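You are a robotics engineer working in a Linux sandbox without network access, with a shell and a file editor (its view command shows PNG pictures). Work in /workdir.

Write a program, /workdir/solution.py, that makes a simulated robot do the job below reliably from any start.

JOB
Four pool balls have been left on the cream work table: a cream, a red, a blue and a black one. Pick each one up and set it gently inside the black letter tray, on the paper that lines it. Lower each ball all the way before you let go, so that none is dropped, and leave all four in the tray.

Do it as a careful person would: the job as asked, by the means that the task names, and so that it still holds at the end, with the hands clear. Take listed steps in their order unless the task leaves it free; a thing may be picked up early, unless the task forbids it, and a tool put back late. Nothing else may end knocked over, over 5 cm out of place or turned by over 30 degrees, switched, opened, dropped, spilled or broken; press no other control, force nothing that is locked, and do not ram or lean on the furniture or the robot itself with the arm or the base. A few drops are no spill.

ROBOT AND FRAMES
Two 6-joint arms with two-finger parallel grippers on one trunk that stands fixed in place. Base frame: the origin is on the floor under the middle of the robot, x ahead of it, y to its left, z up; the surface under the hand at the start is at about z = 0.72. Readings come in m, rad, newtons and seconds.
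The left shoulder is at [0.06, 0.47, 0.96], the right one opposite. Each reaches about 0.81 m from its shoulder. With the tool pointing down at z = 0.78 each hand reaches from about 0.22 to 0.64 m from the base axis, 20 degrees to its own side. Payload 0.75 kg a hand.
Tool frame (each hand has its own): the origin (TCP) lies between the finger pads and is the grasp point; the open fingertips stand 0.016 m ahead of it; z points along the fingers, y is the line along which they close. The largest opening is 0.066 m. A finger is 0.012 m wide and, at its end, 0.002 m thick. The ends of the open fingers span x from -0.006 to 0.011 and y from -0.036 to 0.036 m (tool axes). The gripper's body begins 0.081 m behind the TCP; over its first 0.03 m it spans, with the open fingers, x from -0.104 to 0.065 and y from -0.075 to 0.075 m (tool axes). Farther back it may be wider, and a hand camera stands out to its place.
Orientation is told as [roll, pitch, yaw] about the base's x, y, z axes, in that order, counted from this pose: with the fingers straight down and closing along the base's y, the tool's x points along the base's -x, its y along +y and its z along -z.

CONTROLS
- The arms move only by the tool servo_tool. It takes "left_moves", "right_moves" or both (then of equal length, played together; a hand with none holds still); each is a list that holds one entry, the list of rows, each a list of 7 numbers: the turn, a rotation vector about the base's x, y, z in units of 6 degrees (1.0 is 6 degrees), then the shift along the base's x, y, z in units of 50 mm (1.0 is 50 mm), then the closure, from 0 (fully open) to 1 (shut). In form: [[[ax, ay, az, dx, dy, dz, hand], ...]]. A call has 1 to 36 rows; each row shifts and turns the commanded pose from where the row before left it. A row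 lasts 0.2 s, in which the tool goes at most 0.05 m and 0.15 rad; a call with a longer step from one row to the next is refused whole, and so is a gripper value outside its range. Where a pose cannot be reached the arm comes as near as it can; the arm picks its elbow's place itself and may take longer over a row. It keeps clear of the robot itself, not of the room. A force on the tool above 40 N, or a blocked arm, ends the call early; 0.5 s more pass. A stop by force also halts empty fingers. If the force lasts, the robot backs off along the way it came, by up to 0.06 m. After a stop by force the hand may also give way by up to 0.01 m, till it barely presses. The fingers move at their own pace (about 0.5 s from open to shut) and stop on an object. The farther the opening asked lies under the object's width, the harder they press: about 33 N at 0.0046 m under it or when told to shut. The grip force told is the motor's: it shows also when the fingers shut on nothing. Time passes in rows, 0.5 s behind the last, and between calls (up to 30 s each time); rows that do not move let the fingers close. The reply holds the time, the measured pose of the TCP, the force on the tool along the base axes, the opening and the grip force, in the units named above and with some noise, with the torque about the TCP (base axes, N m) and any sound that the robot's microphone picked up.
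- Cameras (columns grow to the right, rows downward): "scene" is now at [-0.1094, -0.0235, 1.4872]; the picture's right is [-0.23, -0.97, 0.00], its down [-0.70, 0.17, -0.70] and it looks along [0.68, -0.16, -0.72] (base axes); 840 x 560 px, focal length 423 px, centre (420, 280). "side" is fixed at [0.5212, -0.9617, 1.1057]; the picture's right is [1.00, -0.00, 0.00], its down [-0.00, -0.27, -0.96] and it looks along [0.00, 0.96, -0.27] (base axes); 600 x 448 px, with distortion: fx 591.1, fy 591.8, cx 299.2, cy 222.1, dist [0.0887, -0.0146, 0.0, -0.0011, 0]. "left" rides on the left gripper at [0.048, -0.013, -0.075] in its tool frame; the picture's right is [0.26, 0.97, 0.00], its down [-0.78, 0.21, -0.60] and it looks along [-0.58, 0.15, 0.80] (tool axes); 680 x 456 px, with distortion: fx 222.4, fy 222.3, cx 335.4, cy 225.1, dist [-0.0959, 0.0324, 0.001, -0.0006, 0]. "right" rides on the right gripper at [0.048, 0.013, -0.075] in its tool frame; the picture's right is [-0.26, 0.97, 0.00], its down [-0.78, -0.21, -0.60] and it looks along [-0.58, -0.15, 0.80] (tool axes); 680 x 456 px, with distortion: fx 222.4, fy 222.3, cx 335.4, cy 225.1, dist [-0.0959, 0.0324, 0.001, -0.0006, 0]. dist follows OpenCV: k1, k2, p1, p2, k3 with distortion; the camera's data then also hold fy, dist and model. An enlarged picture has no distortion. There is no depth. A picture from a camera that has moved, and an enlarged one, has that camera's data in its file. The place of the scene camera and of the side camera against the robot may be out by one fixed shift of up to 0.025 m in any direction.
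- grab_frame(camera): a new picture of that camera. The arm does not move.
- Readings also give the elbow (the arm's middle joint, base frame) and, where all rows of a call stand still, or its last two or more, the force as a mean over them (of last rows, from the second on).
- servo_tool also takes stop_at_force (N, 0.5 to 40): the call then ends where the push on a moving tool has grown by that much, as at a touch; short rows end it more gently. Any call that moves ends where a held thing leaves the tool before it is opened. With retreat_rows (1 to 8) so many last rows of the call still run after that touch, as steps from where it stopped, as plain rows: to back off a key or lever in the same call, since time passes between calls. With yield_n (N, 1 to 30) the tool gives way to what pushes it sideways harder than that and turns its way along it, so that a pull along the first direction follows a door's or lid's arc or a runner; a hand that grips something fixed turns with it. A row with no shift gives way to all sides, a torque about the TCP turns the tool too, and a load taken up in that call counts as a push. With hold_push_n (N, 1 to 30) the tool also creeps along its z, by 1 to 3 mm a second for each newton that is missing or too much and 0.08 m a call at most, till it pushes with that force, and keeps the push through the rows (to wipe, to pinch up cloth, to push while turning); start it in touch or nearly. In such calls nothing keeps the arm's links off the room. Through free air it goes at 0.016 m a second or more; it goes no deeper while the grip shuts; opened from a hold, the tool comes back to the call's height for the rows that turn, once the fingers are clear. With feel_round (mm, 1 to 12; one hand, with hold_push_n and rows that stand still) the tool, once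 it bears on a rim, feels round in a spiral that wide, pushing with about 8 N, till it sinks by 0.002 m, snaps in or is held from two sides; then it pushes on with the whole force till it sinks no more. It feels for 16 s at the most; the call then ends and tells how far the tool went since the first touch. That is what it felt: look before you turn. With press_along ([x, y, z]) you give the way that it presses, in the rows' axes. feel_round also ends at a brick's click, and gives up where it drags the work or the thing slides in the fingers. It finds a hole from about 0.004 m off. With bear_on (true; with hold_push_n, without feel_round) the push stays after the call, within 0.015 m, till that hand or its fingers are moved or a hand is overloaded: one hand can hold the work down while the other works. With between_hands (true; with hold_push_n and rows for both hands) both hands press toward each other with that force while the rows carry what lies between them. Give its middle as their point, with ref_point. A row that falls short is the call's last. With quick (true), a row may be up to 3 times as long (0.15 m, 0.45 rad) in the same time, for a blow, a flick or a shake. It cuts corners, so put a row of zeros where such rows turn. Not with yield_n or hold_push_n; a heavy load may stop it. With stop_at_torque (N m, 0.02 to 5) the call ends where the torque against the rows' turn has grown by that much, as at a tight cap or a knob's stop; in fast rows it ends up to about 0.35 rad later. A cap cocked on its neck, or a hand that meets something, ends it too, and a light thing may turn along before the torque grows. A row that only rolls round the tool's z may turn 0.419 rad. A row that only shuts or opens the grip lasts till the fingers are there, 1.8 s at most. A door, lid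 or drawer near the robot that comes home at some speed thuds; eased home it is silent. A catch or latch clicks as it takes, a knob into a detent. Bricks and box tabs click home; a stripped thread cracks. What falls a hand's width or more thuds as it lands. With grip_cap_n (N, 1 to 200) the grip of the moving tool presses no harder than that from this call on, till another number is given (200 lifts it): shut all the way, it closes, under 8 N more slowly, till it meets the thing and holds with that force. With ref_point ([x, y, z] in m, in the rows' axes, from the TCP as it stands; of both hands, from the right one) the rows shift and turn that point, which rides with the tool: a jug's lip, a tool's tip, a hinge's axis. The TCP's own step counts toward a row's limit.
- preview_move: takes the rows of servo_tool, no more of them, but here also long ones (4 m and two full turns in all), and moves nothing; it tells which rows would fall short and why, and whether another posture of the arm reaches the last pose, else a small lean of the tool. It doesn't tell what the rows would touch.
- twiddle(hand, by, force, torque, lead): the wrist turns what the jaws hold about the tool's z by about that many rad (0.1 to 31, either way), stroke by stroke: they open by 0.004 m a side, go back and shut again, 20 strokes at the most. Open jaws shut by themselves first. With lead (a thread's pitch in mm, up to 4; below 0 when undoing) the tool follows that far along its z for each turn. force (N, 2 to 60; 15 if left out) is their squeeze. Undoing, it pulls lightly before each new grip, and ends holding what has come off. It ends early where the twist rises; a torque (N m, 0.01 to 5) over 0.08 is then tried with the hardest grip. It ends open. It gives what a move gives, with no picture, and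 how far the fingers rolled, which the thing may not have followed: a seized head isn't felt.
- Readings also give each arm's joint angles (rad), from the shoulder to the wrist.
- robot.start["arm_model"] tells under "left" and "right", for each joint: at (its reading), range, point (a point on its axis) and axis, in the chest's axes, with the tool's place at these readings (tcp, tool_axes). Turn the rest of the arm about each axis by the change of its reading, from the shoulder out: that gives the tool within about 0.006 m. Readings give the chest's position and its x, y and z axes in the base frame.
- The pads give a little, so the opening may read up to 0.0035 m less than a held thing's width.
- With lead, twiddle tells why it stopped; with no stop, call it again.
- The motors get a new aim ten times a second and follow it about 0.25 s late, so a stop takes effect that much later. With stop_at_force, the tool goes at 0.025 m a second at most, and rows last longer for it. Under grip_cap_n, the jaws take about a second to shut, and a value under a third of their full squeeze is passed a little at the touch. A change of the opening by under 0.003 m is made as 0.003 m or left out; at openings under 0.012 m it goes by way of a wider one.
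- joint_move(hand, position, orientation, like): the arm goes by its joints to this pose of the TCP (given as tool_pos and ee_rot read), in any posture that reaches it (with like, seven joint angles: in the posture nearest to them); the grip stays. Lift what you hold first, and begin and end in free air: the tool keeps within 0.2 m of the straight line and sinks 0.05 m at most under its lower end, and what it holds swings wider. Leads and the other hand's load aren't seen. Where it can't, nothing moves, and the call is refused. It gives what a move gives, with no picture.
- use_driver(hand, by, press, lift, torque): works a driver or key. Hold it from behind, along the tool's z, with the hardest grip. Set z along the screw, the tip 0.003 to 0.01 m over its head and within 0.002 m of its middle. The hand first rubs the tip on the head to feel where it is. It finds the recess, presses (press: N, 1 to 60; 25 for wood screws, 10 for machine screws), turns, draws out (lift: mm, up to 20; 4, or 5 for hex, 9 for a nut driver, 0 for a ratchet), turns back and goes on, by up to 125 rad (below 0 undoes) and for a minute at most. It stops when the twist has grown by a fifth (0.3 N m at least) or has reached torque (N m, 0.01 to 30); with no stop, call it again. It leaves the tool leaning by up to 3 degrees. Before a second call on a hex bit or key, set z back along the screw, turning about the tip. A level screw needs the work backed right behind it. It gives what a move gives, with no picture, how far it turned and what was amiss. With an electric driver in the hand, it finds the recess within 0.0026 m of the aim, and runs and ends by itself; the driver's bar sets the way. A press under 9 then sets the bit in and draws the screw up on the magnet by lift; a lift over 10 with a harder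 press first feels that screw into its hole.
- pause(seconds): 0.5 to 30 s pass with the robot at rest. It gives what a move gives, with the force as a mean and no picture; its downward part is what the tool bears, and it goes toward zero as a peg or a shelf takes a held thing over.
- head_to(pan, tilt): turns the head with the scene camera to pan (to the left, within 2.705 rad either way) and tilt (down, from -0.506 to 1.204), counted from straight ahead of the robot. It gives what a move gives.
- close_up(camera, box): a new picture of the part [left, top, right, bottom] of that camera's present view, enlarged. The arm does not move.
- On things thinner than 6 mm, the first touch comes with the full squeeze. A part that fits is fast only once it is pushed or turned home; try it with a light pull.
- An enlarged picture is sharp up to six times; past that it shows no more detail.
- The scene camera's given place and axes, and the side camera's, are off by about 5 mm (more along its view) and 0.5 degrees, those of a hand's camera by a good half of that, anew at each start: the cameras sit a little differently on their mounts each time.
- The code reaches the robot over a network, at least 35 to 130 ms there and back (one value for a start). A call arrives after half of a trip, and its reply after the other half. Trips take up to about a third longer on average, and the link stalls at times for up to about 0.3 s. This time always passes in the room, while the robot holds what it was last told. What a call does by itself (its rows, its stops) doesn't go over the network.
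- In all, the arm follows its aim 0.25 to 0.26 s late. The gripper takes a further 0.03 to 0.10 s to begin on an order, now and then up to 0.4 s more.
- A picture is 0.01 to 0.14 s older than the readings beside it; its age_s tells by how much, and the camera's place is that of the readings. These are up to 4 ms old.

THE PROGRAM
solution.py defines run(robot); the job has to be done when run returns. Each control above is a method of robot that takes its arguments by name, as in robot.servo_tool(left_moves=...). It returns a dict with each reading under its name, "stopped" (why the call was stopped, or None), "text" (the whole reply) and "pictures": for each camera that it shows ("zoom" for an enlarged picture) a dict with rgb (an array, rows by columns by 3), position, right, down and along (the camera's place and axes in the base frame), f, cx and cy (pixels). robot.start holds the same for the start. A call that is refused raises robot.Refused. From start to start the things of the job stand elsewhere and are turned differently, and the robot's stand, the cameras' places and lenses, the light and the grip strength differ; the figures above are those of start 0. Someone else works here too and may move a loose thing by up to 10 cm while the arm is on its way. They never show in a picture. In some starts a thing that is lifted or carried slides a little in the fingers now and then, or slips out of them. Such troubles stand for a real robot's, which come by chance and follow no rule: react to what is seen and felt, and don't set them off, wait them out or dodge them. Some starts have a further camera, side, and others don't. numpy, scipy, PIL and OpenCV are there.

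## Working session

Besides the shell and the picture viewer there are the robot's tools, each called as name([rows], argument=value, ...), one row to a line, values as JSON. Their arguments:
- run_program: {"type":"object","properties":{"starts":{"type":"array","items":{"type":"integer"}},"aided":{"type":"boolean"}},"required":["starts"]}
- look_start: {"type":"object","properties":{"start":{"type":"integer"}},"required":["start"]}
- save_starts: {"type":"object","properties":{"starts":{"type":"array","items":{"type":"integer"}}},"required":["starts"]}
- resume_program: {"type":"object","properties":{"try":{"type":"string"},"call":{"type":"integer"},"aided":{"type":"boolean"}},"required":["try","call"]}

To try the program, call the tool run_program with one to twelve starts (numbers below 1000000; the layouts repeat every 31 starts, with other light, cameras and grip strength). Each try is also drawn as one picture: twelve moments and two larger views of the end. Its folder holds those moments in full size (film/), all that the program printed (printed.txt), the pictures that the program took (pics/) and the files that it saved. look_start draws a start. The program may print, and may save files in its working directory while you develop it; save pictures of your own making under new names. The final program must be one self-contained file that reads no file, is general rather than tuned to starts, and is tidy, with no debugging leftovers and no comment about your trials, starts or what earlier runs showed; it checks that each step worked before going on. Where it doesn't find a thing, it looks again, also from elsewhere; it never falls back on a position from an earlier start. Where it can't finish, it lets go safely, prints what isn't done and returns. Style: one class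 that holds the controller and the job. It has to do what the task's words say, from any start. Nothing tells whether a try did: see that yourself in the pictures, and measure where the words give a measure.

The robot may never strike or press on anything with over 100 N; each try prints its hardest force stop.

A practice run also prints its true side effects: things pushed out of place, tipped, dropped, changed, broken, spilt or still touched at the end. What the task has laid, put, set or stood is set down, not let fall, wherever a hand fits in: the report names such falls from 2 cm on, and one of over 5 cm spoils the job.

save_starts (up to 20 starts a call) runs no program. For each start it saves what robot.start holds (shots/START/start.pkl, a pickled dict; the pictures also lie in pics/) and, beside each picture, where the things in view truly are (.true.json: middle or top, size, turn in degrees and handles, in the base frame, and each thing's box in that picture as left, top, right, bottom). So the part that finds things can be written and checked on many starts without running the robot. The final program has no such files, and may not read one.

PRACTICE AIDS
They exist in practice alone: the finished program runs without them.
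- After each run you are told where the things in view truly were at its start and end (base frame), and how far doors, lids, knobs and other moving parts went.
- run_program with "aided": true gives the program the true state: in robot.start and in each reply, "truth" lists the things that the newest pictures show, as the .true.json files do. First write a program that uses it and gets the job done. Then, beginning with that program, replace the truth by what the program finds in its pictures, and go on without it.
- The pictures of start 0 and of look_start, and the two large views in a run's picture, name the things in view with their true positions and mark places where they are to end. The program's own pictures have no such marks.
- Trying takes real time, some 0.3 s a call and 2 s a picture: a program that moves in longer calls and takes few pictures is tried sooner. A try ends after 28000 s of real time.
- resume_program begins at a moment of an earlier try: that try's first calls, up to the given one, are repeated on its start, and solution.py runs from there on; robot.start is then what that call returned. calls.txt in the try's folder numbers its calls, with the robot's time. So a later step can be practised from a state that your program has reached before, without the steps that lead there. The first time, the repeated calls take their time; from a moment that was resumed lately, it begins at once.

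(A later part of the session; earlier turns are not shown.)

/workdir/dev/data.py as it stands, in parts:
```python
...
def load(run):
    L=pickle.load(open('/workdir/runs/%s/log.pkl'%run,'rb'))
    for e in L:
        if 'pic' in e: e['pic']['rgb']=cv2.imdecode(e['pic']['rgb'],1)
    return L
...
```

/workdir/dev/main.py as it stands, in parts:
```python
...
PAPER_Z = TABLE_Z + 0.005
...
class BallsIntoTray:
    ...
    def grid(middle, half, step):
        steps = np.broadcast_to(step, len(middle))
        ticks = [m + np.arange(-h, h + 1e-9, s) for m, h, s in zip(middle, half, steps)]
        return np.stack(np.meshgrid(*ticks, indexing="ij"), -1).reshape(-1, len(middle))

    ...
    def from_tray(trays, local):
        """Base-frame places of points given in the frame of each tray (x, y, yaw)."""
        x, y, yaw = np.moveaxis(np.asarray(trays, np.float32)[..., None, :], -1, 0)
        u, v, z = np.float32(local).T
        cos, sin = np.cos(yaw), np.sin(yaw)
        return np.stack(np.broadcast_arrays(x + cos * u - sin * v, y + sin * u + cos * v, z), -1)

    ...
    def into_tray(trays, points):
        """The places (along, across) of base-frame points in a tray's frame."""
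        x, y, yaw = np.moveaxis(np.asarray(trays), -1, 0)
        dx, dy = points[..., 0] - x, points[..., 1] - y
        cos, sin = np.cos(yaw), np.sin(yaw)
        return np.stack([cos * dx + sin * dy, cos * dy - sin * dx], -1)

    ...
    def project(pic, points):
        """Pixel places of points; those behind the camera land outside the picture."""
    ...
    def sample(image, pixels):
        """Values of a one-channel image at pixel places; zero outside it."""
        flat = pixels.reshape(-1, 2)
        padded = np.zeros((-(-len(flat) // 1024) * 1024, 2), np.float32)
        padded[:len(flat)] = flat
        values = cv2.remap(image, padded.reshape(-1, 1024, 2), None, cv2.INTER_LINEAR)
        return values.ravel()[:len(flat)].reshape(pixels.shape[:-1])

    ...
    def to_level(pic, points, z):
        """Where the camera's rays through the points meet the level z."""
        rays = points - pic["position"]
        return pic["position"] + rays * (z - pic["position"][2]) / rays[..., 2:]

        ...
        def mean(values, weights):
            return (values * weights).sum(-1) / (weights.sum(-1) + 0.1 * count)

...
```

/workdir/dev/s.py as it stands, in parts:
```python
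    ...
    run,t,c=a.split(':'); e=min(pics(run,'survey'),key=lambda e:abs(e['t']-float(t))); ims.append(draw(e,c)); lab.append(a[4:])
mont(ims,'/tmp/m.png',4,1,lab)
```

```bash
cd /workdir && ls runs/008_start46/pics | head -70 | tr '\n' ' '; python3 - <<'P'
import cv2,glob,numpy as np
fs=sorted(glob.glob('/workdir/runs/008_start46/pics/*_zoom.png'))
ims=[cv2.imread(f) for f in fs]
print(len(ims),ims[0].shape)
sel=[0,1,2,3,4,5,6,8,10,12,14,15]
ims=[cv2.putText(cv2.resize(ims[i],(480,325)),str(i),(5,25),0,0.8,(0,0,255),2) for i in sel]
cv2.imwrite('/tmp/m.png',np.vstack([np.hstack(ims[i:i+4]) for i in (0,4,8)]))
P
```

```text
148_zoom.json 148_zoom.png 149_zoom.json 149_zoom.png 150_right.json 150_right.png 152_zoom.json 152_zoom.png 153_right.json 153_right.png 155_zoom.json 155_zoom.png 157_right.json 157_right.png 159_zoom.json 159_zoom.png 160_right.json 160_right.png 162_zoom.json 162_zoom.png 163_right.json 163_right.png 165_zoom.json 165_zoom.png 166_right.json 166_right.png 168_zoom.json 168_zoom.png 169_right.json 169_right.png 171_zoom.json 171_zoom.png 172_right.json 172_right.png 175_zoom.json 175_zoom.png 176_right.json 176_right.png 178_zoom.json 178_zoom.png 179_right.json 179_right.png 181_zoom.json 181_zoom.png 182_right.json 182_right.png 184_zoom.json 184_zoom.png 185_right.json 185_right.png 187_zoom.json 187_zoom.png 188_right.json 188_right.png 190_zoom.json 190_zoom.png 191_right.json 191_right.png 193_zoom.json 193_zoom.png 194_right.json 194_right.png 197_zoom.json 197_zoom.png 198_right.json 198_right.png 17 (560, 840, 3)
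```

View /tmp/m.png

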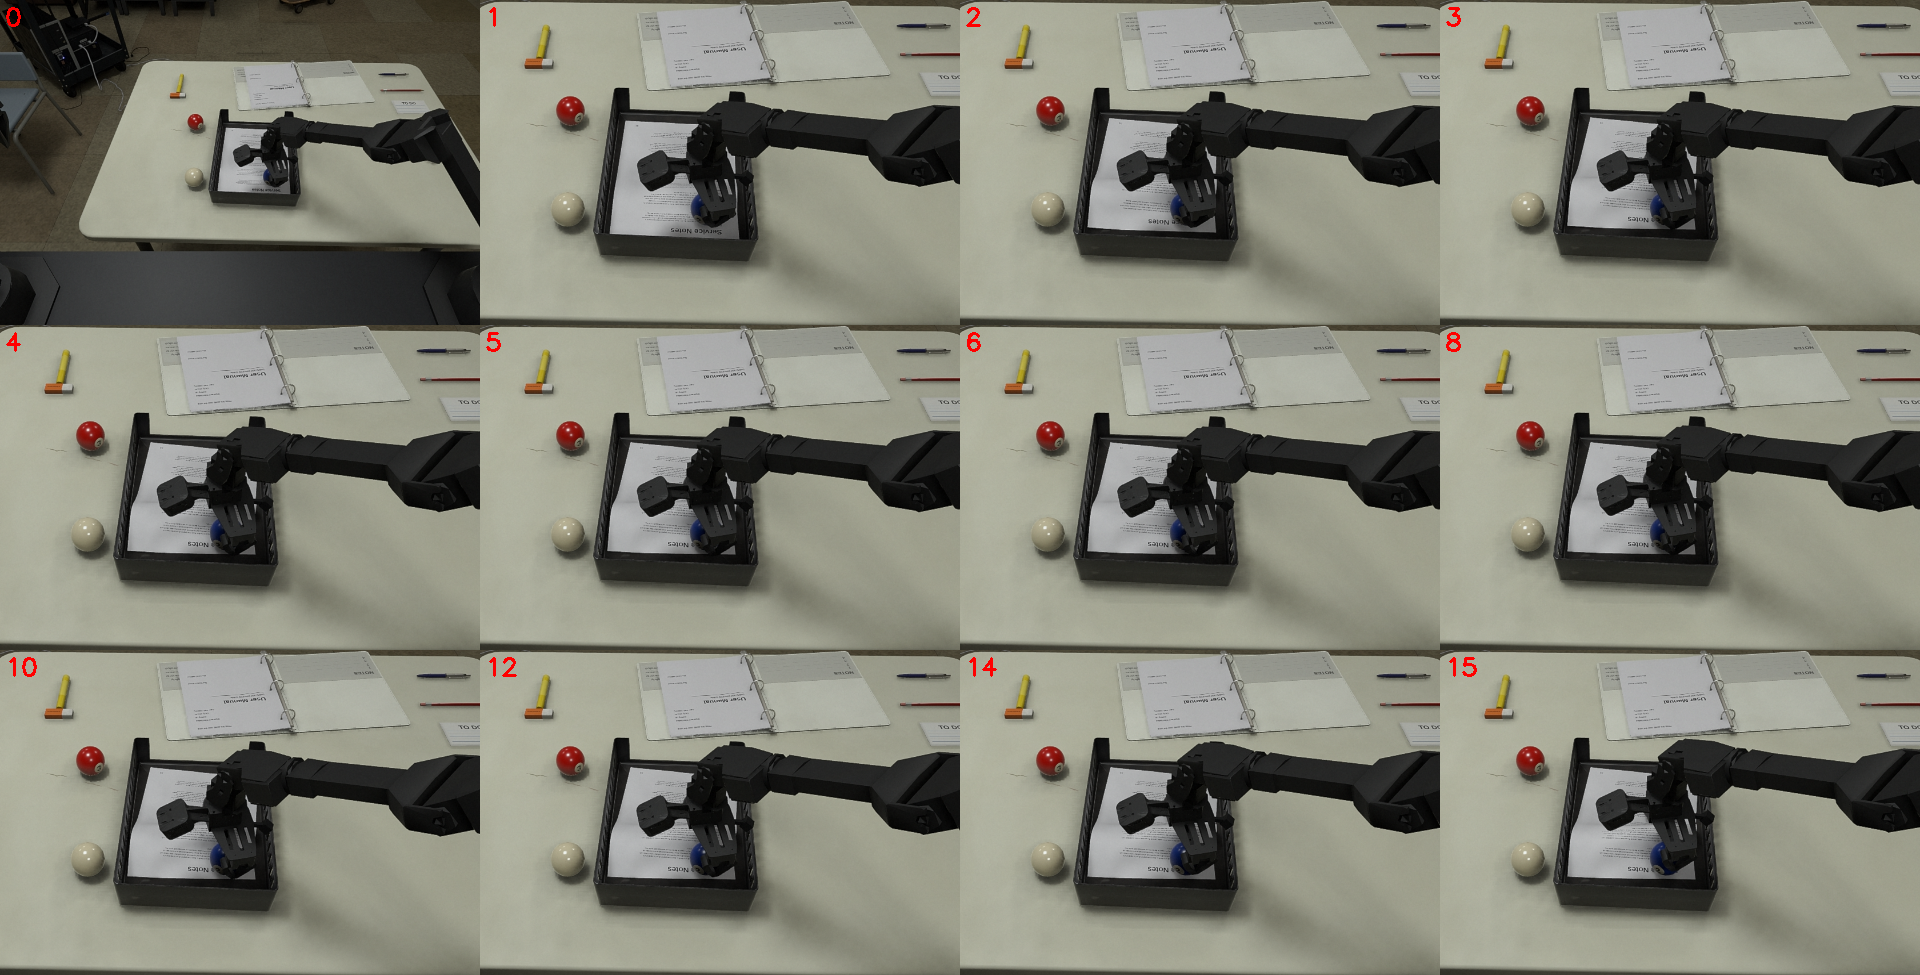

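```bash
cd /workdir && python3 - <<'P'
import cv2,glob,numpy as np
fs=sorted(glob.glob('/workdir/runs/008_start46/pics/*_right.png'))
ims=[cv2.imread(f) for f in fs[:4]]
cv2.imwrite('/tmp/m.png',np.vstack([np.hstack(ims[i:i+2]) for i in (0,2)]))
P
```

```text
(no output)
```

View /tmp/m.png

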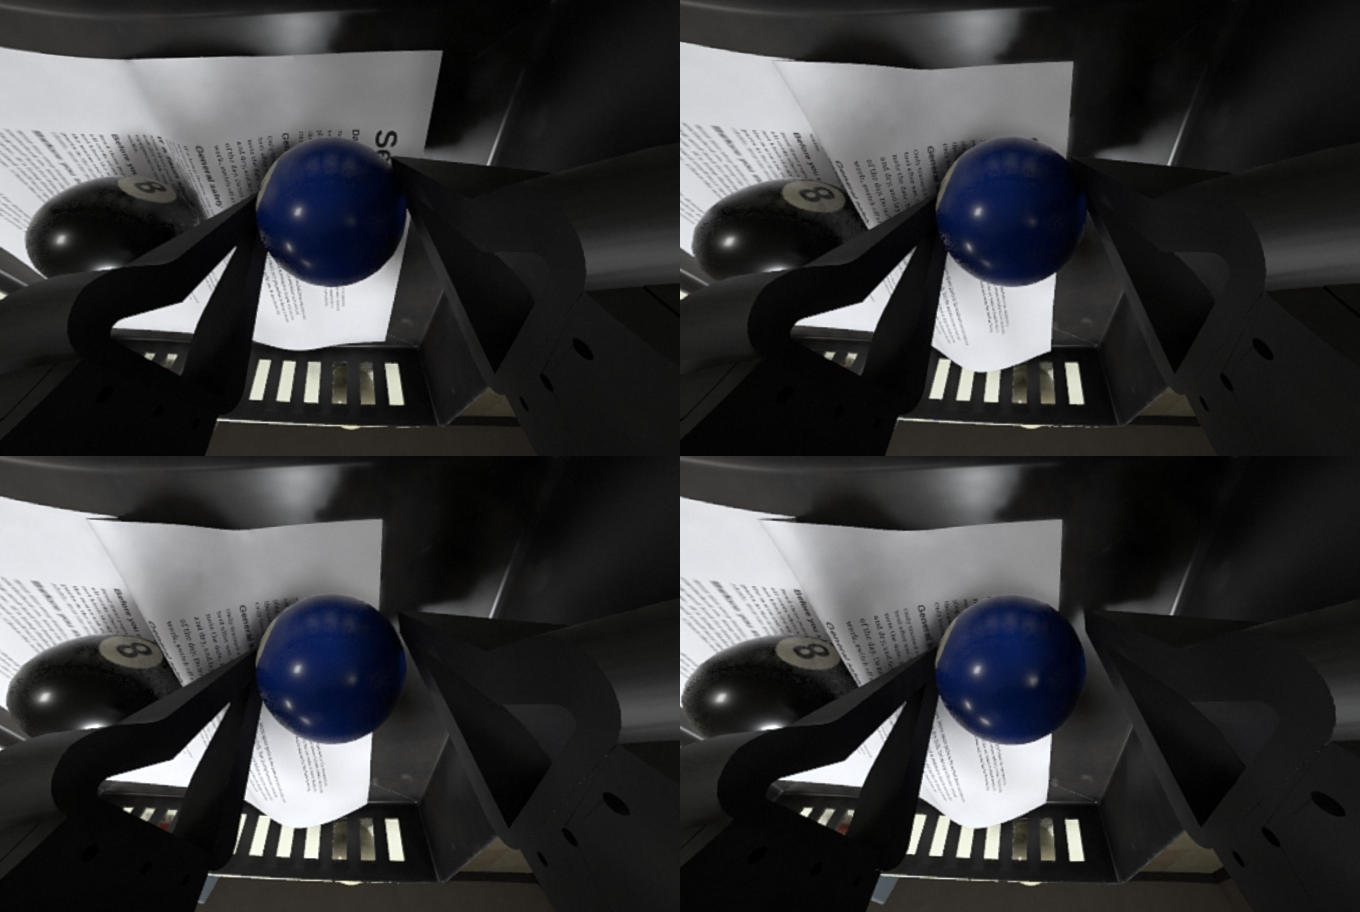

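```bash
cd /workdir && cat > solution.py <<P
import numpy as np
def run(robot):
    robot.grab_frame(camera="right")
    for k in range(3):
        o=robot.pause(seconds=1.5); print(o['right_tool_pos'],o['right_ft_force'])
        robot.grab_frame(camera="right")
P
grep -h " down " runs/006*/notes.txt runs/007*/notes.txt | sed 's/ xy.*//' | awk '{s=""; for(i=NF-6;i<=NF;i++) s=s" "$i; print s}' | head -110
```

```text
 7.6/3.6 7.5/3.6 3.3/3.8 1.8/3.7 0.8/4.7 0.7/6.2 0.7/7.6
 -1.9/5.8 -2.3/4.6 -5.9/6.1 -6.4/7.1 -6.5/7.9 -6.4/6.8 -6.5/9.5
 7.3/3.5 5.7/3.4 3.4/3.5 1.2/3.0 -0.4/2.6 -1.2/4.7 -1.2/7.3
 0.6/5.2 0.5/3.1 -2.7/4.3 -3.1/4.6 -3.1/6.2 -3.0/6.4 -3.2/7.7
 7.7/3.9 5.5/2.8 4.6/3.1 1.7/3.3 1.5/4.1 0.8/6.3 0.7/7.9
 2.0/3.7 0.6/4.2 -1.7/4.8 -1.7/5.3 -1.7/6.0 -1.7/6.7 -1.8/10.2
 6.2/3.9 3.8/2.6 2.3/3.7 1.4/3.1 0.2/3.6 -0.5/5.3 -0.4/7.9
 6.3/3.2 3.1/3.2 1.0/3.3 -1.2/4.0 -3.0/3.9 -3.4/6.3 -3.5/8.4
 2.3/4.0 -0.2/5.0 -2.9/5.1 -2.5/3.4 -2.5/5.9 -2.6/6.5 -2.7/9.3
 5.3/4.7 2.2/4.3 0.6/3.2 -0.0/3.7 -2.5/5.7 -2.5/6.3 -2.6/8.3
 4.9/2.8 2.1/3.9 -3.3/4.4 -3.8/5.8 -3.7/5.9 -4.0/6.5 -3.9/10.1
 1.6/3.4 1.3/2.8 0.1/3.1 -2.5/3.9 -5.0/4.1 -5.1/7.8 -5.0/9.4
 4.7/3.3 -0.2/3.9 -3.3/4.2 -3.4/2.9 -5.3/5.2 -5.4/6.7 -5.4/6.8
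 2.7/4.0 1.1/3.9 -1.3/4.4 -4.0/3.3 -4.3/4.6 -4.4/7.8 -4.5/6.9
 9.1/3.9 7.7/3.5 5.4/3.9 4.2/2.9 2.0/3.5 0.7/5.7 0.9/7.5
 5.7/4.5 4.7/3.6 4.0/4.7 0.8/3.3 -1.2/4.5 -2.3/6.4 -2.4/7.9
 3.8/4.3 2.7/5.3 2.1/4.4 0.5/4.8 0.4/4.8 0.2/6.6 0.1/10.2
 9.2/4.4 6.0/4.3 6.3/4.3 3.7/4.1 3.2/5.2 3.2/7.2 2.7/7.8
 1.6/2.9 -0.5/3.1 -1.6/3.4 -3.1/4.4 -5.0/4.1 -5.2/5.8 -5.2/8.2
 3.3/4.3 3.2/3.8 1.9/3.5 0.2/3.4 -4.0/3.7 -4.3/4.5 -4.5/7.7
 3.8/3.2 1.5/3.1 0.3/4.2 -2.8/4.4 -2.7/3.7 -2.7/6.1 -2.7/6.8
 -0.3/5.1 -1.3/4.4 -2.0/6.1 -2.0/6.4 -2.2/7.6 -2.3/7.2 -2.3/8.5
 8.5/4.0 7.3/2.8 4.8/3.7 4.1/3.7 3.1/5.1 3.0/6.9 3.0/7.2
 5.9/3.2 4.8/3.2 3.6/3.4 1.0/3.8 -0.4/2.9 -0.7/6.8 -0.8/7.5
 -1.8/3.9 -1.8/3.7 -1.9/4.0 -1.9/3.3 -1.9/4.1 -1.9/4.2 -1.9/5.4
 -0.4/4.7 -3.2/5.0 -5.5/4.1 -7.4/4.7 -8.3/5.5 -8.4/7.6 -8.2/8.0
 1.7/4.0 -1.1/4.5 -2.3/4.2 -3.9/4.3 -4.4/4.8 -4.6/7.1 -4.4/7.4
 6.9/3.9 2.1/3.8 -0.2/5.0 -0.4/3.5 -0.2/6.3 -0.5/6.8 -0.5/8.5
 4.3/4.5 3.1/3.7 0.0/5.4 -1.6/4.8 -2.5/5.0 -2.5/7.8 -2.6/8.2
 7.2/3.5 4.6/4.0 2.8/3.5 0.4/3.5 -1.8/3.3 -2.5/4.9 -2.7/7.4
 4.2/5.1 2.3/4.6 0.9/5.2 0.6/6.5 0.5/7.1 0.3/8.3 0.3/8.7
 8.1/3.6 6.0/3.5 3.9/3.1 2.5/4.5 0.0/4.0 -0.9/4.7 -1.1/8.9
 -0.9/6.4 -1.2/6.0 -1.2/6.9 -1.4/8.0 -1.3/6.2 -1.5/9.2 -1.5/9.2
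 1.5/4.1 0.1/3.6 -2.1/3.3 -3.6/3.5 -6.0/5.3 -6.2/6.7 -6.0/8.4
 5.9/3.6 4.5/4.3 2.5/4.0 2.0/4.5 -2.4/3.4 -3.0/6.1 -3.0/6.3
 6.8/3.9 4.7/4.2 1.2/4.2 -1.4/3.6 -2.3/3.2 -2.9/7.7 -2.9/8.2
 3.4/3.6 1.3/4.2 -1.4/3.8 -1.9/4.2 -3.2/5.8 -3.2/8.1 -3.2/10.8
 3.4/3.7 1.6/4.3 -0.7/4.1 -2.3/4.0 -3.0/4.9 -3.1/6.6 -3.0/7.1
 0.0/4.6 -0.2/3.5 -2.7/3.8 -4.3/4.6 -7.2/6.2 -7.3/9.2 -7.5/10.5
 was not set down in the tray
 7.3/3.7 3.3/3.3 2.8/3.5 0.2/4.6 -1.1/7.3 -1.2/7.8 -1.3/7.7
 3.4/4.4 2.3/4.2 -0.3/3.1 -0.6/3.8 -1.6/5.7 -1.6/6.7 -1.8/10.3
 2.1/3.9 1.1/4.1 -3.2/2.8 -3.7/3.2 -5.5/6.0 -5.6/7.1 -5.6/8.1
 2.7/2.9 0.0/3.6 -2.2/4.7 -3.1/4.4 -4.8/4.0 -5.1/6.1 -4.9/9.0
 3.9/4.1 1.4/3.6 -0.8/3.4 -2.8/3.9 -4.6/3.6 -5.1/7.4 -5.3/8.6
 5.0/3.6 2.2/5.1 0.3/3.2 -0.9/5.0 -1.0/3.9 -1.1/7.1 -1.0/7.9
 4.8/4.1 2.8/4.1 -1.2/3.7 -2.1/3.1 -2.8/5.5 -2.8/7.7 -2.9/9.7
 4.0/2.8 0.8/3.0 -0.1/2.5 -3.9/3.8 -5.6/3.1 -5.8/6.6 -5.8/8.5
 3.4/4.2 1.5/3.8 -0.0/3.0 -1.3/4.4 -2.6/4.7 -2.9/7.0 -3.0/8.6
 7.7/4.0 5.2/3.9 2.8/3.4 0.4/4.1 -0.8/4.1 -1.8/6.0 -1.9/7.9
 4.7/4.1 2.3/3.8 1.4/3.1 -0.7/4.1 -2.5/4.9 -2.3/6.2 -2.7/8.6
 4.0/4.2 2.2/4.9 -0.8/3.3 -2.3/3.7 -2.7/5.5 -2.7/7.8 -2.7/9.3
 -4.5/4.9 -7.7/6.1 -8.0/5.8 -7.9/5.8 -7.9/7.3 -8.0/8.3 -8.1/9.8
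 1.2/4.4 -0.8/4.4 -3.3/4.2 -5.2/2.9 -6.6/4.8 -6.6/6.6 -6.5/7.4
 0.8/4.9 -0.1/4.9 -3.4/4.6 -4.7/6.2 -4.6/5.6 -4.8/8.2 -4.8/7.2
 1.4/3.7 1.2/3.3 -0.9/3.6 -2.3/3.8 -3.7/6.8 -3.7/6.8 -3.8/9.2
 0.3/3.6 -1.2/4.0 -4.2/4.0 -4.5/3.4 -6.3/4.8 -6.4/8.4 -6.5/10.6
 8.0/3.4 6.9/3.8 2.8/4.0 0.6/4.3 -0.4/4.6 -0.6/6.9 -0.7/7.4
 7.1/4.2 4.3/3.8 3.1/4.8 0.6/2.9 0.3/4.9 0.2/6.8 0.2/9.3
 4.1/4.5 1.6/4.6 0.3/4.1 -2.1/4.2 -4.5/6.1 -4.4/5.7 -4.6/9.2
 3.8/2.9 2.4/2.9 -1.8/3.9 -3.0/3.2 -4.1/3.9 -4.2/5.1 -4.3/8.7
 -7.7/3.9 -8.8/5.0 -11.2/4.1 -13.3/3.7 -13.8/4.7 -13.5/5.6 -13.4/7.7
 0.0/3.4 -1.5/2.9 -2.6/3.8 -6.1/3.2 -6.5/5.8 -6.6/5.6 -6.7/7.5
 7.0/2.3 3.6/2.9 2.8/3.7 1.7/4.1 -0.6/3.9 -1.1/4.0 -1.1/7.4
 -1.5/3.8 -2.8/6.0 -2.9/6.8 -2.7/7.6 -2.8/7.8 -2.8/7.5 -2.8/8.9
 1.5/4.0 0.1/4.1 -1.9/3.8 -3.3/5.3 -3.2/4.8 -3.3/6.7 -3.6/8.6
 5.0/3.6 2.4/3.5 1.4/4.5 -0.4/3.6 -1.8/5.5 -1.8/6.9 -1.8/9.5
 5.1/3.3 3.1/2.4 1.2/2.9 -1.0/3.0 -2.6/3.6 -3.4/6.7 -3.2/6.9
 9.7/4.7 6.1/3.6 3.9/4.8 2.6/4.8 2.4/6.2 2.3/7.9 2.3/8.5
 5.3/3.5 3.0/3.2 2.0/3.0 -0.7/3.2 -1.1/4.8 -1.1/6.2 -1.1/8.4
 1.6/3.6 -0.7/4.5 -2.5/4.1 -4.1/3.7 -5.9/5.3 -5.9/7.8 -5.8/10.5
 1.9/2.6 -0.4/2.8 -1.3/3.7 -2.5/3.7 -3.7/6.3 -3.8/7.6 -3.9/9.7
 -0.7/4.2 -1.2/4.0 -3.2/2.8 -3.9/3.2 -4.7/5.5 -4.7/7.0 -4.7/8.8
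 4.2/4.2 3.2/3.8 0.6/3.9 -0.2/3.8 -3.1/4.6 -3.5/6.4 -3.6/10.1
 0.5/4.4 -1.3/4.4 -3.1/4.4 -4.5/5.3 -4.6/5.8 -4.7/6.6 -4.9/9.3
 -0.6/4.4 -0.9/3.9 -3.3/3.3 -5.4/4.0 -7.6/5.2 -7.6/6.4 -7.7/7.1
 6.6/3.7 4.2/3.5 2.1/3.3 1.0/4.0 0.9/4.4 0.7/7.0 1.1/8.6
 -4.2/3.9 -6.3/4.2 -8.6/3.8 -10.6/3.9 -11.6/4.5 -11.7/8.0 -11.9/8.3
 -1.3/3.3 -3.6/4.3 -5.5/2.8 -6.4/2.6 -8.6/4.4 -8.7/6.8 -8.8/6.9
 -0.5/3.6 -2.7/4.7 -4.1/4.2 -6.3/4.6 -6.4/6.1 -6.4/7.4 -6.2/7.5
 1.0/5.3 1.4/4.3 -0.5/3.9 -3.7/3.8 -5.6/7.2 -5.4/7.4 -5.4/7.8
 -0.0/3.6 -2.1/3.2 -3.6/4.0 -5.9/2.7 -7.4/3.9 -7.5/8.4 -7.5/7.0
 -1.0/3.2 -4.2/3.6 -4.2/2.7 -6.5/4.0 -9.0/5.3 -9.0/7.0 -9.3/9.0
 31.4/11.5 31.3/12.6 31.2/14.6 31.3/15.5 31.6/15.2 31.7/15.6 31.4/16.2
 31.1/9.8 31.1/13.4 31.2/14.3 31.2/13.9 31.6/14.8 31.8/14.8 31.7/15.5
 31.1/10.2 31.3/12.3 31.2/12.2 31.3/14.7 31.2/13.5 31.4/16.0 31.6/16.5
 30.9/11.3 31.1/12.7 31.3/12.6 31.5/13.4 31.4/13.6 31.2/14.8 31.4/15.1
 -0.8/6.0 -3.3/4.8 -5.5/4.8 -6.7/4.4 -8.8/3.9 -8.8/7.6 -8.8/9.3
 was not set down in the tray
 -4.9/5.9 -5.6/6.8 -5.7/7.1 -5.7/6.9 -5.7/6.9 -5.7/9.2 -5.8/8.4
 10.8/3.9 8.2/3.6 6.0/3.8 3.8/3.6 1.4/3.8 1.1/5.6 1.2/7.7
 8.4/3.9 6.4/3.1 4.0/4.5 2.5/3.7 2.4/4.6 2.3/7.4 2.2/8.4
 -2.2/-2.4 -2.2/-4.2 -2.2/-1.9 -2.1/-1.0 -2.1/-0.2 -2.1/0.7 -2.0/-1.0
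 29.6/11.3 29.7/15.0 29.6/15.1 29.4/16.4 29.3/14.1 29.6/17.6 29.6/17.8
 29.8/13.7 29.9/12.6 29.9/10.0 29.9/14.8 29.8/14.8 29.6/17.3 29.6/18.6
 29.3/14.4 29.3/13.7 29.3/15.1 29.3/15.1 29.4/16.8 29.4/18.3 29.5/17.4
 -1.2/4.5 -2.6/4.4 -5.2/3.9 -6.8/4.3 -9.2/5.7 -9.2/7.1 -9.2/10.4
 was not set down in the tray
 -1.2/12.4 -1.2/10.2 -1.4/13.7 -1.3/11.2 -1.4/10.1 -1.5/8.9 -1.4/3.3
 2.2/5.1 0.2/4.5 -2.3/5.1 -2.9/3.9 -3.9/5.0 -4.1/8.0 -3.9/9.0
 3.8/3.5 2.6/3.5 1.9/4.1 -0.8/5.1 -3.3/5.0 -3.8/5.5 -3.9/9.2
 -2.7/5.2 -2.9/5.4 -3.0/8.2 -2.8/6.2 -2.9/5.3 -2.9/6.5 -3.0/9.3
 6.3/4.0 5.5/3.2 4.2/3.5 0.4/4.0 0.3/4.3 0.1/7.8 0.3/8.5
 3.3/4.7 1.2/5.3 1.1/7.2 1.2/7.0 1.1/7.1 1.1/8.5 1.1/9.8
 -4.0/2.8 -4.1/2.4 -5.7/3.5 -8.7/3.8 -9.7/4.9 -9.8/6.8 -9.8/9.8
 5.6/3.8 4.3/3.8 1.6/4.4 -0.4/4.2 -0.2/6.0 -0.4/7.1 -0.4/8.3
 4.5/2.8 0.3/3.8 -2.2/5.0 -2.4/4.9 -2.6/5.5 -2.5/7.1 -2.6/7.4
 9.0/3.8 6.9/4.1 3.4/3.8 3.6/3.4 1.7/5.1 1.6/5.6 1.5/7.8
 8.4/4.2 6.3/4.0 4.4/3.8 2.2/3.5 -1.1/3.8 -1.6/5.7 -1.6/9.4
 4.9/4.7 1.8/5.4 -0.0/4.7 -2.6/4.8 -3.3/5.8 -3.3/6.8 -3.2/8.5
```

resume_program(try="007_start46", call=124)

```text
start 46: the program ran to its end; ended at 139 s after 7 calls; force stops 0; side effects: ball is still touched; loose sheet is still touched; picture: runs/009_start46/film.png
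truly, at the start (base frame, m): cue ball middle [0.446, 0.141, 0.749], turned 102.0 degrees; letter tray middle [0.536, -0.045, 0.752], turned 87.0 degrees; pool ball middle [0.687, 0.16, 0.749], turned 44.0 degrees; pool ball middle [0.38, -0.236, 0.749], turned 91.0 degrees; pool ball middle [0.482, -0.419, 0.749], turned 155.0 degrees; loose sheet middle [0.536, -0.045, 0.724], its own corners [[0.67, -0.16, 0.724], [0.681, 0.055, 0.724], [0.402, 0.07, 0.724], [0.391, -0.146, 0.724]], 100% lying open
truly, at the end (base frame, m): cue ball middle [0.446, 0.141, 0.749], turned 102.0 degrees; letter tray middle [0.536, -0.045, 0.752], turned 87.0 degrees; pool ball middle [0.687, 0.16, 0.749], turned 44.0 degrees; pool ball middle [0.445, -0.093, 0.753], turned 147.0 degrees; pool ball middle [0.59, -0.086, 0.753], turned -103.0 degrees; loose sheet middle [0.556, -0.046, 0.741], its own corners [[0.662, -0.173, 0.724], [0.697, 0.04, 0.724], [0.447, 0.078, 0.737], [0.445, -0.137, 0.724]], 89% lying open
truly, parts that move: binder back cover turns from 97 (shut) to 0 (open) degrees: 0 at the start, 0 to 0 on the way, 0 at the end; binder ring half turns from 0 (shut) to 20 (open) degrees: -0 at the start, -0 to -0 on the way, -0 at the end; binder ring half turns from 0 (shut) to 20 (open) degrees: -0 at the start, -0 to -0 on the way, -0 at the end; binder ring half turns from 0 (shut) to 20 (open) degrees: -0 at the start, -0 to -0 on the way, -0 at the end
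[0.4434, -0.0948, 0.7552] [-3.6, -3.3, 6.7]
[0.4433, -0.0948, 0.7554] [-3.3, -2.4, 7.2]
[0.4434, -0.0947, 0.7554] [-3.3, -1.9, 6.3]
```

```bash
cd /workdir && cat > dev/paper.py <<'P'
import sys,glob,pickle,cv2,numpy as np,re
sys.path.insert(0,'/workdir/dev')
from main import *
B=BallsIntoTray
def top(e,tray):
    p=e['pic']; g=cv2.imdecode(p['rgb'],1).astype(np.float32).mean(2)
    loc=B.grid([0,0,PAPER_Z],[0.165,0.12,0],0.001)
    px=B.project(p,B.from_tray(tray,loc))
    im=B.sample(g,px).reshape(331,241)
    m=np.ones(len(loc),bool); W=B.from_tray(tray,loc)
    return im,W
for pre in sys.argv[1:]:
  for d in sorted(glob.glob('/workdir/runs/%s_*'%pre)):
    try: L=pickle.load(open(d+'/log.pkl','rb'))
    except Exception: continue
    notes=open(d+'/notes.txt').read().split('\n')
    picks=[int(n.split()[0]) for n in notes if ' PICK ' in n]
    S=[e for e in L if e['kind']=='survey' and e['tray'] is not None]
    sel=[[e for e in S if abs(e['t']-t)<1.01][-1] for t in picks if [e for e in S if abs(e['t']-t)<1.01]]+[S[-1]]
    out=[]
    for a,b in zip(sel,sel[1:]):
        tray=a['tray']; pa=a['pic']; b=dict(b,pic=dict(b['pic'],position=pa['position']))
        sh=(sel[0]['pic']['position']-pa['position'])
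        ia,W=top(a,tray); ib,_=top(b,tray)
        new=[c for c in b['balls'] if c in a['balls'] and np.linalg.norm(b['balls'][c]-a['balls'][c])>0.08]
        if not new: continue
        off=pa['position']-[e for e in S if e['t']==b['t']][-1]['pic']['position']
        m=np.ones(len(W),bool)
        for e,o in ((a,0),(b,off)):
            for c,ball in e['balls'].items():
                q=B.to_level(pa,ball+o,PAPER_Z); m&=(np.linalg.norm(W-q,axis=1)>0.05)
        m=m.reshape(331,241).astype(np.uint8)
        fa,fb=[np.clip(i/np.percentile(ia,75),0,1).astype(np.float32) for i in (ia,ib)]
        M=np.eye(2,3,dtype=np.float32)
        try:
            for s in (15,5): cc,M=cv2.findTransformECC(fa,fb,M,cv2.MOTION_EUCLIDEAN,(3,60,1e-5),m,s)
        except cv2.error: continue
        l=B.into_tray(tray,b['balls'][new[0]]+off)*1000
        p=np.array([l[1]+120,l[0]+165,1]); dsp=M@p-p[:2]
        print(d.split('/')[-1],new[0],'at %4.0f %4.0f  shift %5.1f %5.1f turn %4.1f'%(l[0],l[1],dsp[1],dsp[0],np.degrees(np.arctan2(M[1,0],M[0,0]))))
P
python3 dev/paper.py 006 007 > /tmp/paper.txt; sort -k4,4n /tmp/paper.txt | awk '{print $1,$2,$4,$5,"|",$7,$8,$10}' | sed 's/_start/s/' | column -c 200
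```

```text
bash: column: command not found
```

```bash
sort -k4,4n /tmp/paper.txt | awk '{printf "%-9s %-5s %4s %4s | %5s %5s %5s%s", $1,$2,$4,$5,$7,$8,$10, (NR%3?"  ||  ":"\n")}' | sed 's/00._start/s/g'
```

```text
s35 red   -116   55 |   0.0   0.0   0.0  ||  s15 red   -111   48 |  -0.0  -0.1  -0.0  ||  s5 red   -109   66 |  -1.8   0.9   0.0
s36 black -109  -34 |  -0.6   0.7   0.3  ||  s5 black -108  -41 |   0.0  -0.0  -0.0  ||  s3 red   -105   45 |   0.0  -0.1  -0.0
s18 red   -103   47 |  -0.0  -0.0  -0.0  ||  s34 black  -95  -84 |  -0.1   0.1   0.0  ||  s0 black  -94  -45 |   0.0   0.0   0.0
s11 red    -94   62 |   0.6  -0.5  -0.2  ||  s2 blue   -92  -45 |   0.3  -0.2  -0.1  ||  s8 blue   -92   58 |   0.0  -0.0   0.0
s17 red    -91   47 |  -0.1  -0.0  -0.0  ||  s18 black  -91  -60 |  -0.0   0.0   0.0  ||  s3 black  -91  -49 |   0.1  -0.1  -0.0
s4 black  -90  -81 |  -2.0   0.4   0.5  ||  s4 red    -90   79 |  -0.1  -0.1  -0.0  ||  s6 red    -90   62 |  -0.0  -0.0  -0.0
s11 black  -90  -37 |  -0.0  -0.0  -0.0  ||  s12 red    -90   46 |  -0.0  -0.1  -0.0  ||  s14 red    -89   47 |  -0.0  -0.1  -0.0
s7 black  -89  -45 |  -0.0   0.0   0.0  ||  s17 black  -88  -56 |   0.0  -0.1  -0.0  ||  s36 red    -88   57 |  -0.2   0.2   0.0
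s0 red    -86   58 |   0.2   0.0   0.1  ||  s15 blue   -86  -64 |  -0.1   0.4   0.4  ||  s35 black  -86  -63 |  -0.0   0.0   0.0
s7 red    -78   55 |  -0.1  -0.1  -0.0  ||  s6 black  -74  -50 |   0.1   0.0   0.0  ||  s2 black  -73   60 |   0.0  -0.0  -0.0
s14 black  -68  -65 |  -0.9   0.4   0.4  ||  s8 black  -65  -43 |  -0.0   0.1   0.0  ||  s12 black  -65  -63 |  -0.1   0.1   0.0
s16 blue   -60   61 |   0.0  -0.0   0.0  ||  s35 cream  -56   -0 |  -0.1   0.0   0.0  ||  s4 cream  -47   10 |  -0.0  -0.0   0.0
s3 cream  -31   37 |  -1.1   0.4  -0.3  ||  s36 blue   -29  -75 |  16.1  -1.9  -7.1  ||  s10 cream  -28  -46 |   0.0   0.1  -0.0
s15 cream  -26   32 |  -0.3  -0.1  -0.2  ||  s16 cream  -17  -30 |  -0.0   0.1   0.0  ||  s19 cream  -17  -57 |   0.1   0.0  -0.0
s9 cream  -17  -32 |   0.1   0.0  -0.0  ||  s18 blue   -16  -30 |  -0.1   0.0   0.0  ||  s10 blue   -15   66 |   1.7   2.3   0.3
s13 blue   -15   49 |  -0.3  -8.6   0.5  ||  s13 cream  -13  -64 |   0.1  -0.0  -0.0  ||  s9 blue   -13   68 |   0.1  -0.0   0.0
s18 cream   -7   62 |  -0.1  -0.0  -0.0  ||  s46 black   -5   45 |  -0.2  -0.1  -0.1  ||  s31 cream   -4  -57 |   0.1   0.0  -0.0
s0 blue    -1  -45 |  -0.1   0.1  -0.0  ||  s31 blue    -1   51 |   0.7   7.2   1.6  ||  s5 cream   -0   25 |  -1.6  -1.2   4.9
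s14 cream    2   30 |  -0.0  -0.0  -0.0  ||  s7 blue     3  -32 |  -0.2   0.1   0.1  ||  s19 blue     3   28 |   0.1   0.0   0.0
s36 cream    3    7 |  -0.0  -0.0  -0.0  ||  s0 cream    6   59 |   0.3   0.7  -0.1  ||  s12 cream    7   30 |   0.0  -0.1   0.0
s4 blue    10  -38 |  -0.6  -0.8   3.6  ||  s11 cream   13   61 |   0.1  -0.1  -0.0  ||  s15 black   14  -56 |  -3.8   1.9  -0.6
s5 blue    15  -62 |  -0.2  -0.1   0.1  ||  s11 blue    15  -35 |  -0.0   0.0   0.0  ||  s2 cream   16   -3 |  -0.0   0.0   0.0
s17 blue    17  -57 |  -0.0  -0.0   0.0  ||  s6 cream   19   34 |  -0.0  -0.0  -0.0  ||  s3 blue    21  -58 |  -0.0   0.0  -0.0
s35 blue    21  -28 |  -0.1   0.0   0.0  ||  s17 cream   26   47 |  -0.0   0.0  -0.0  ||  s34 blue    26  -33 |  -0.0  -0.1   0.0
s46 cream   26  -31 |   6.2   2.3  -3.6  ||  s14 blue    28  -59 |  -0.1  -0.0   0.0  ||  s34 cream   35  867 |  -1.1  -1.4   0.0
s7 cream   37   62 |  -0.1  -0.0  -0.0  ||  s6 blue    45  -65 |  -0.1   0.1   0.0  ||  s8 cream   59  -43 |  -0.1   0.0  -0.0
s12 blue    73  -60 |  -0.0   0.0   0.0  ||  s19 red     82  -63 |  -0.6  -0.6   0.2  ||  s10 black   85   64 |  -0.0   0.0  -0.0
s13 red     86  -64 |   0.0   0.0  -0.0  ||  s31 red     86  -56 |   0.0  -1.3   0.1  ||  s13 black   87   56 |  -0.7   0.4  -0.2
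s10 red     89  -49 |   0.0   0.1  -0.0  ||  s9 red     89  -44 |  -0.8   1.7  -0.4  ||  s31 black   90   48 |  -0.0  -0.1   0.0
s16 red     91  -47 |   0.0   0.1  -0.0  ||  s46 blue    91   56 |  -2.2  -9.7   5.4  ||  s8 red     92   64 |  -0.3  -0.0  -0.1
s2 red     94   60 |  -0.0  -0.0  -0.0  ||  s19 black   94   38 |   0.7  -1.2   0.5  ||  s9 black   95   70 |  -0.8  -7.1   2.2
s46 red    114  -42 |  -0.3  -0.1   0.1  ||  
```

```bash
cd /workdir && grep -l stop_at_force runs/*/solution.py | head; python3 - <<'P'
import cv2,glob,numpy as np
fs=sorted(glob.glob('/workdir/runs/009_start46/pics/*_right.png')); print(fs)
ims=[cv2.resize(cv2.imread(f),None,fx=0.6,fy=0.6) for f in fs[-4:]]
cv2.imwrite('/tmp/m.png',np.hstack(ims))
P
cat runs/009_start46/calls.txt | tail -8
```

```text
['/workdir/runs/009_start46/pics/147_right.png', '/workdir/runs/009_start46/pics/149_right.png', '/workdir/runs/009_start46/pics/152_right.png', '/workdir/runs/009_start46/pics/154_right.png']
124 131.7 s servo_tool
125 132.0 s grab_frame
126 134.2 s pause
127 134.3 s grab_frame
128 136.4 s pause
129 136.6 s grab_frame
130 138.7 s pause
131 138.8 s grab_frame
```

View /tmp/m.png

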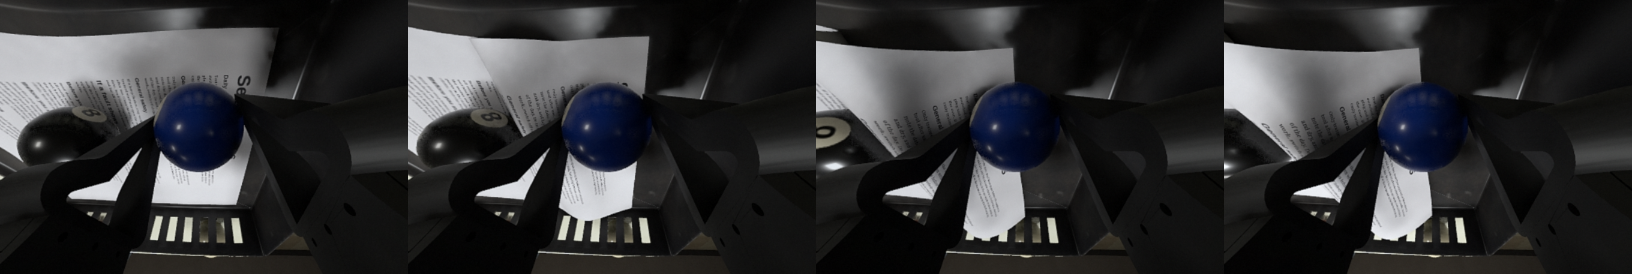

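```bash
cd /workdir && awk '$2>=117 && $2<=121' runs/007_start46/calls.txt; cat > solution.py <<P
import numpy as np
def run(robot):
    h='right'
    def show(o): print(o['time_s'],o[h+'_tool_pos'],o[h+'_ft_force'],o[h+'_grip_width'],o['stopped'],[l for l in o['text'].split('\n') if not l.startswith(('time_s','left_','right_','chest','head'))])
    robot.grab_frame(camera="right")
    o=robot.servo_tool(right_moves=[[[0,0,0,0,0,-0.002/0.05,1.0]]*25],stop_at_force=2.5); show(o)
    o=robot.servo_tool(right_moves=[[[0,0,0,0,0,0,0.08]]*3]); show(o)
    robot.grab_frame(camera="right")
    o=robot.servo_tool(right_moves=[[[0,0,0,0,0,0,0.0]]*3]); show(o)
    robot.grab_frame(camera="right")
P
```

```text
108 117.7 s servo_tool
109 119.1 s servo_tool
110 120.0 s servo_tool
111 120.8 s servo_tool
```

resume_program(try="007_start46", call=109)

```text
start 46: the program ran to its end; ended at 125 s after 6 calls; force stops 0; side effects: none; picture: runs/010_start46/film.png
truly, at the start (base frame, m): cue ball middle [0.446, 0.141, 0.749], turned 102.0 degrees; letter tray middle [0.536, -0.045, 0.752], turned 87.0 degrees; pool ball middle [0.687, 0.16, 0.749], turned 44.0 degrees; pool ball middle [0.38, -0.236, 0.749], turned 91.0 degrees; pool ball middle [0.482, -0.419, 0.749], turned 155.0 degrees; loose sheet middle [0.536, -0.045, 0.724], its own corners [[0.67, -0.16, 0.724], [0.681, 0.055, 0.724], [0.402, 0.07, 0.724], [0.391, -0.146, 0.724]], 100% lying open
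truly, at the end (base frame, m): cue ball middle [0.446, 0.141, 0.749], turned 102.0 degrees; letter tray middle [0.536, -0.045, 0.752], turned 87.0 degrees; pool ball middle [0.687, 0.16, 0.749], turned 44.0 degrees; pool ball middle [0.444, -0.096, 0.753], turned 146.0 degrees; pool ball middle [0.539, -0.086, 0.753], turned -127.0 degrees; loose sheet middle [0.537, -0.045, 0.724], its own corners [[0.67, -0.16, 0.724], [0.681, 0.056, 0.724], [0.403, 0.07, 0.724], [0.392, -0.146, 0.724]], 100% lying open
truly, parts that move: binder back cover turns from 97 (shut) to 0 (open) degrees: 0 at the start, 0 to 0 on the way, 0 at the end; binder ring half turns from 0 (shut) to 20 (open) degrees: -0 at the start, -0 to -0 on the way, -0 at the end; binder ring half turns from 0 (shut) to 20 (open) degrees: -0 at the start, -0 to -0 on the way, -0 at the end; binder ring half turns from 0 (shut) to 20 (open) degrees: -0 at the start, -0 to -0 on the way, -0 at the end
121.2 [0.4434, -0.0968, 0.7725] [3.2, 2.1, -3.2] 0.055 stopped in row 7 (right hand): the force on the tool changed by as much as was asked; the commanded pose now lies on the row's line, as far along as the tool got ["right joints allow a turn about the tool's z of: [3.84, -2.094]", "stopped in row 7 (right hand): the force on the tool changed by as much as was asked; the commanded pose now lies on the row's line, as far along as the tool got"]
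122.9 [0.4417, -0.0975, 0.7725] [-1.6, -1.5, -2.6] 0.061 None ["right joints allow a turn about the tool's z of: [3.84, -2.094]"]
124.7 [0.4419, -0.0973, 0.7725] [10.9, 11.1, -3.1] 0.066 None ["right joints allow a turn about the tool's z of: [3.84, -2.094]"]
```

```bash
cd /workdir && python3 - <<'P'
import glob,re,numpy as np
T=[]
for f in sorted(glob.glob('runs/00[67]_*/notes.txt')):
    for l in open(f):
        if ' down ' in l and '/' in l:
            v=np.array([list(map(float,x.split('/'))) for x in l.split() if '/' in x])
            if v[-1,0]<15: T.append((f.split('/')[1],v[1:]))
print(len(T))
free=[];cont=[]
for n,v in T:
    for ph in (0,1):
        w=v[ph::2]
        for i in range(1,len(w)):
            d=w[i-1,0]-w[i,0]; left=w[i,0]-v[-1,0]
            mv=[w[j,1] for j in range(1,i) if w[j-1,0]-w[j,0]>0.002*1000]
            rise=w[i,1]-(np.median(mv[-4:]) if mv else 4)
            if left>1.0: free.append((d,rise,left,i,n))
            elif d<1.2: cont.append((d,rise,n))
print(len(free),len(cont))
for x in sorted(free)[:25]: print('free d %.1f rise %.1f left %.1f i %d %s'%x)
r=np.array([c[1] for c in cont]); print(np.percentile(r,[1,5,25,50,75,95]))
e=np.array([v[-1,0] for n,v in T]); print(np.percentile(e,[0,1,5,50,95,99,100]))
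P
```

```text
105
1081 205
free d -0.8 rise -0.9 left 26.0 i 1 007_start31
free d -0.8 rise 0.5 left 18.9 i 3 007_start35
free d -0.7 rise -1.2 left 16.2 i 2 007_start36
free d -0.3 rise -2.2 left 13.0 i 2 006_start15
free d -0.1 rise 0.5 left 19.9 i 2 007_start31
free d 0.1 rise -0.6 left 13.1 i 2 006_start18
free d 0.2 rise -0.2 left 8.6 i 4 006_start5
free d 0.3 rise -3.4 left 11.3 i 3 006_start3
free d 0.3 rise -3.1 left 12.2 i 3 006_start3
free d 0.5 rise 0.8 left 23.5 i 1 007_start35
free d 0.6 rise 1.5 left 18.3 i 3 007_start35
free d 0.6 rise -0.6 left 18.8 i 1 007_start9
free d 0.8 rise 1.2 left 16.4 i 2 006_start18
free d 0.9 rise -0.6 left 23.2 i 1 007_start31
free d 0.9 rise 0.2 left 17.3 i 2 007_start35
free d 0.9 rise -1.6 left 2.7 i 7 006_start3
free d 0.9 rise -0.6 left 18.9 i 3 007_start11
free d 0.9 rise -0.2 left 17.7 i 1 006_start7
free d 1.0 rise -1.3 left 7.3 i 3 006_start5
free d 1.0 rise -0.1 left 10.2 i 1 006_start15
free d 1.0 rise 0.0 left 11.2 i 1 006_start15
free d 1.0 rise 1.3 left 16.0 i 3 007_start34
free d 1.1 rise -0.8 left 10.7 i 5 007_start11
free d 1.1 rise 0.9 left 11.5 i 2 006_start15
free d 1.2 rise 0.0 left 8.7 i 4 007_start10
[-2.14 -0.19  2.25  3.3   4.25  6.  ]
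[-13.4   -11.816  -8.8    -2.9     1.18    2.684   3.   ]
```

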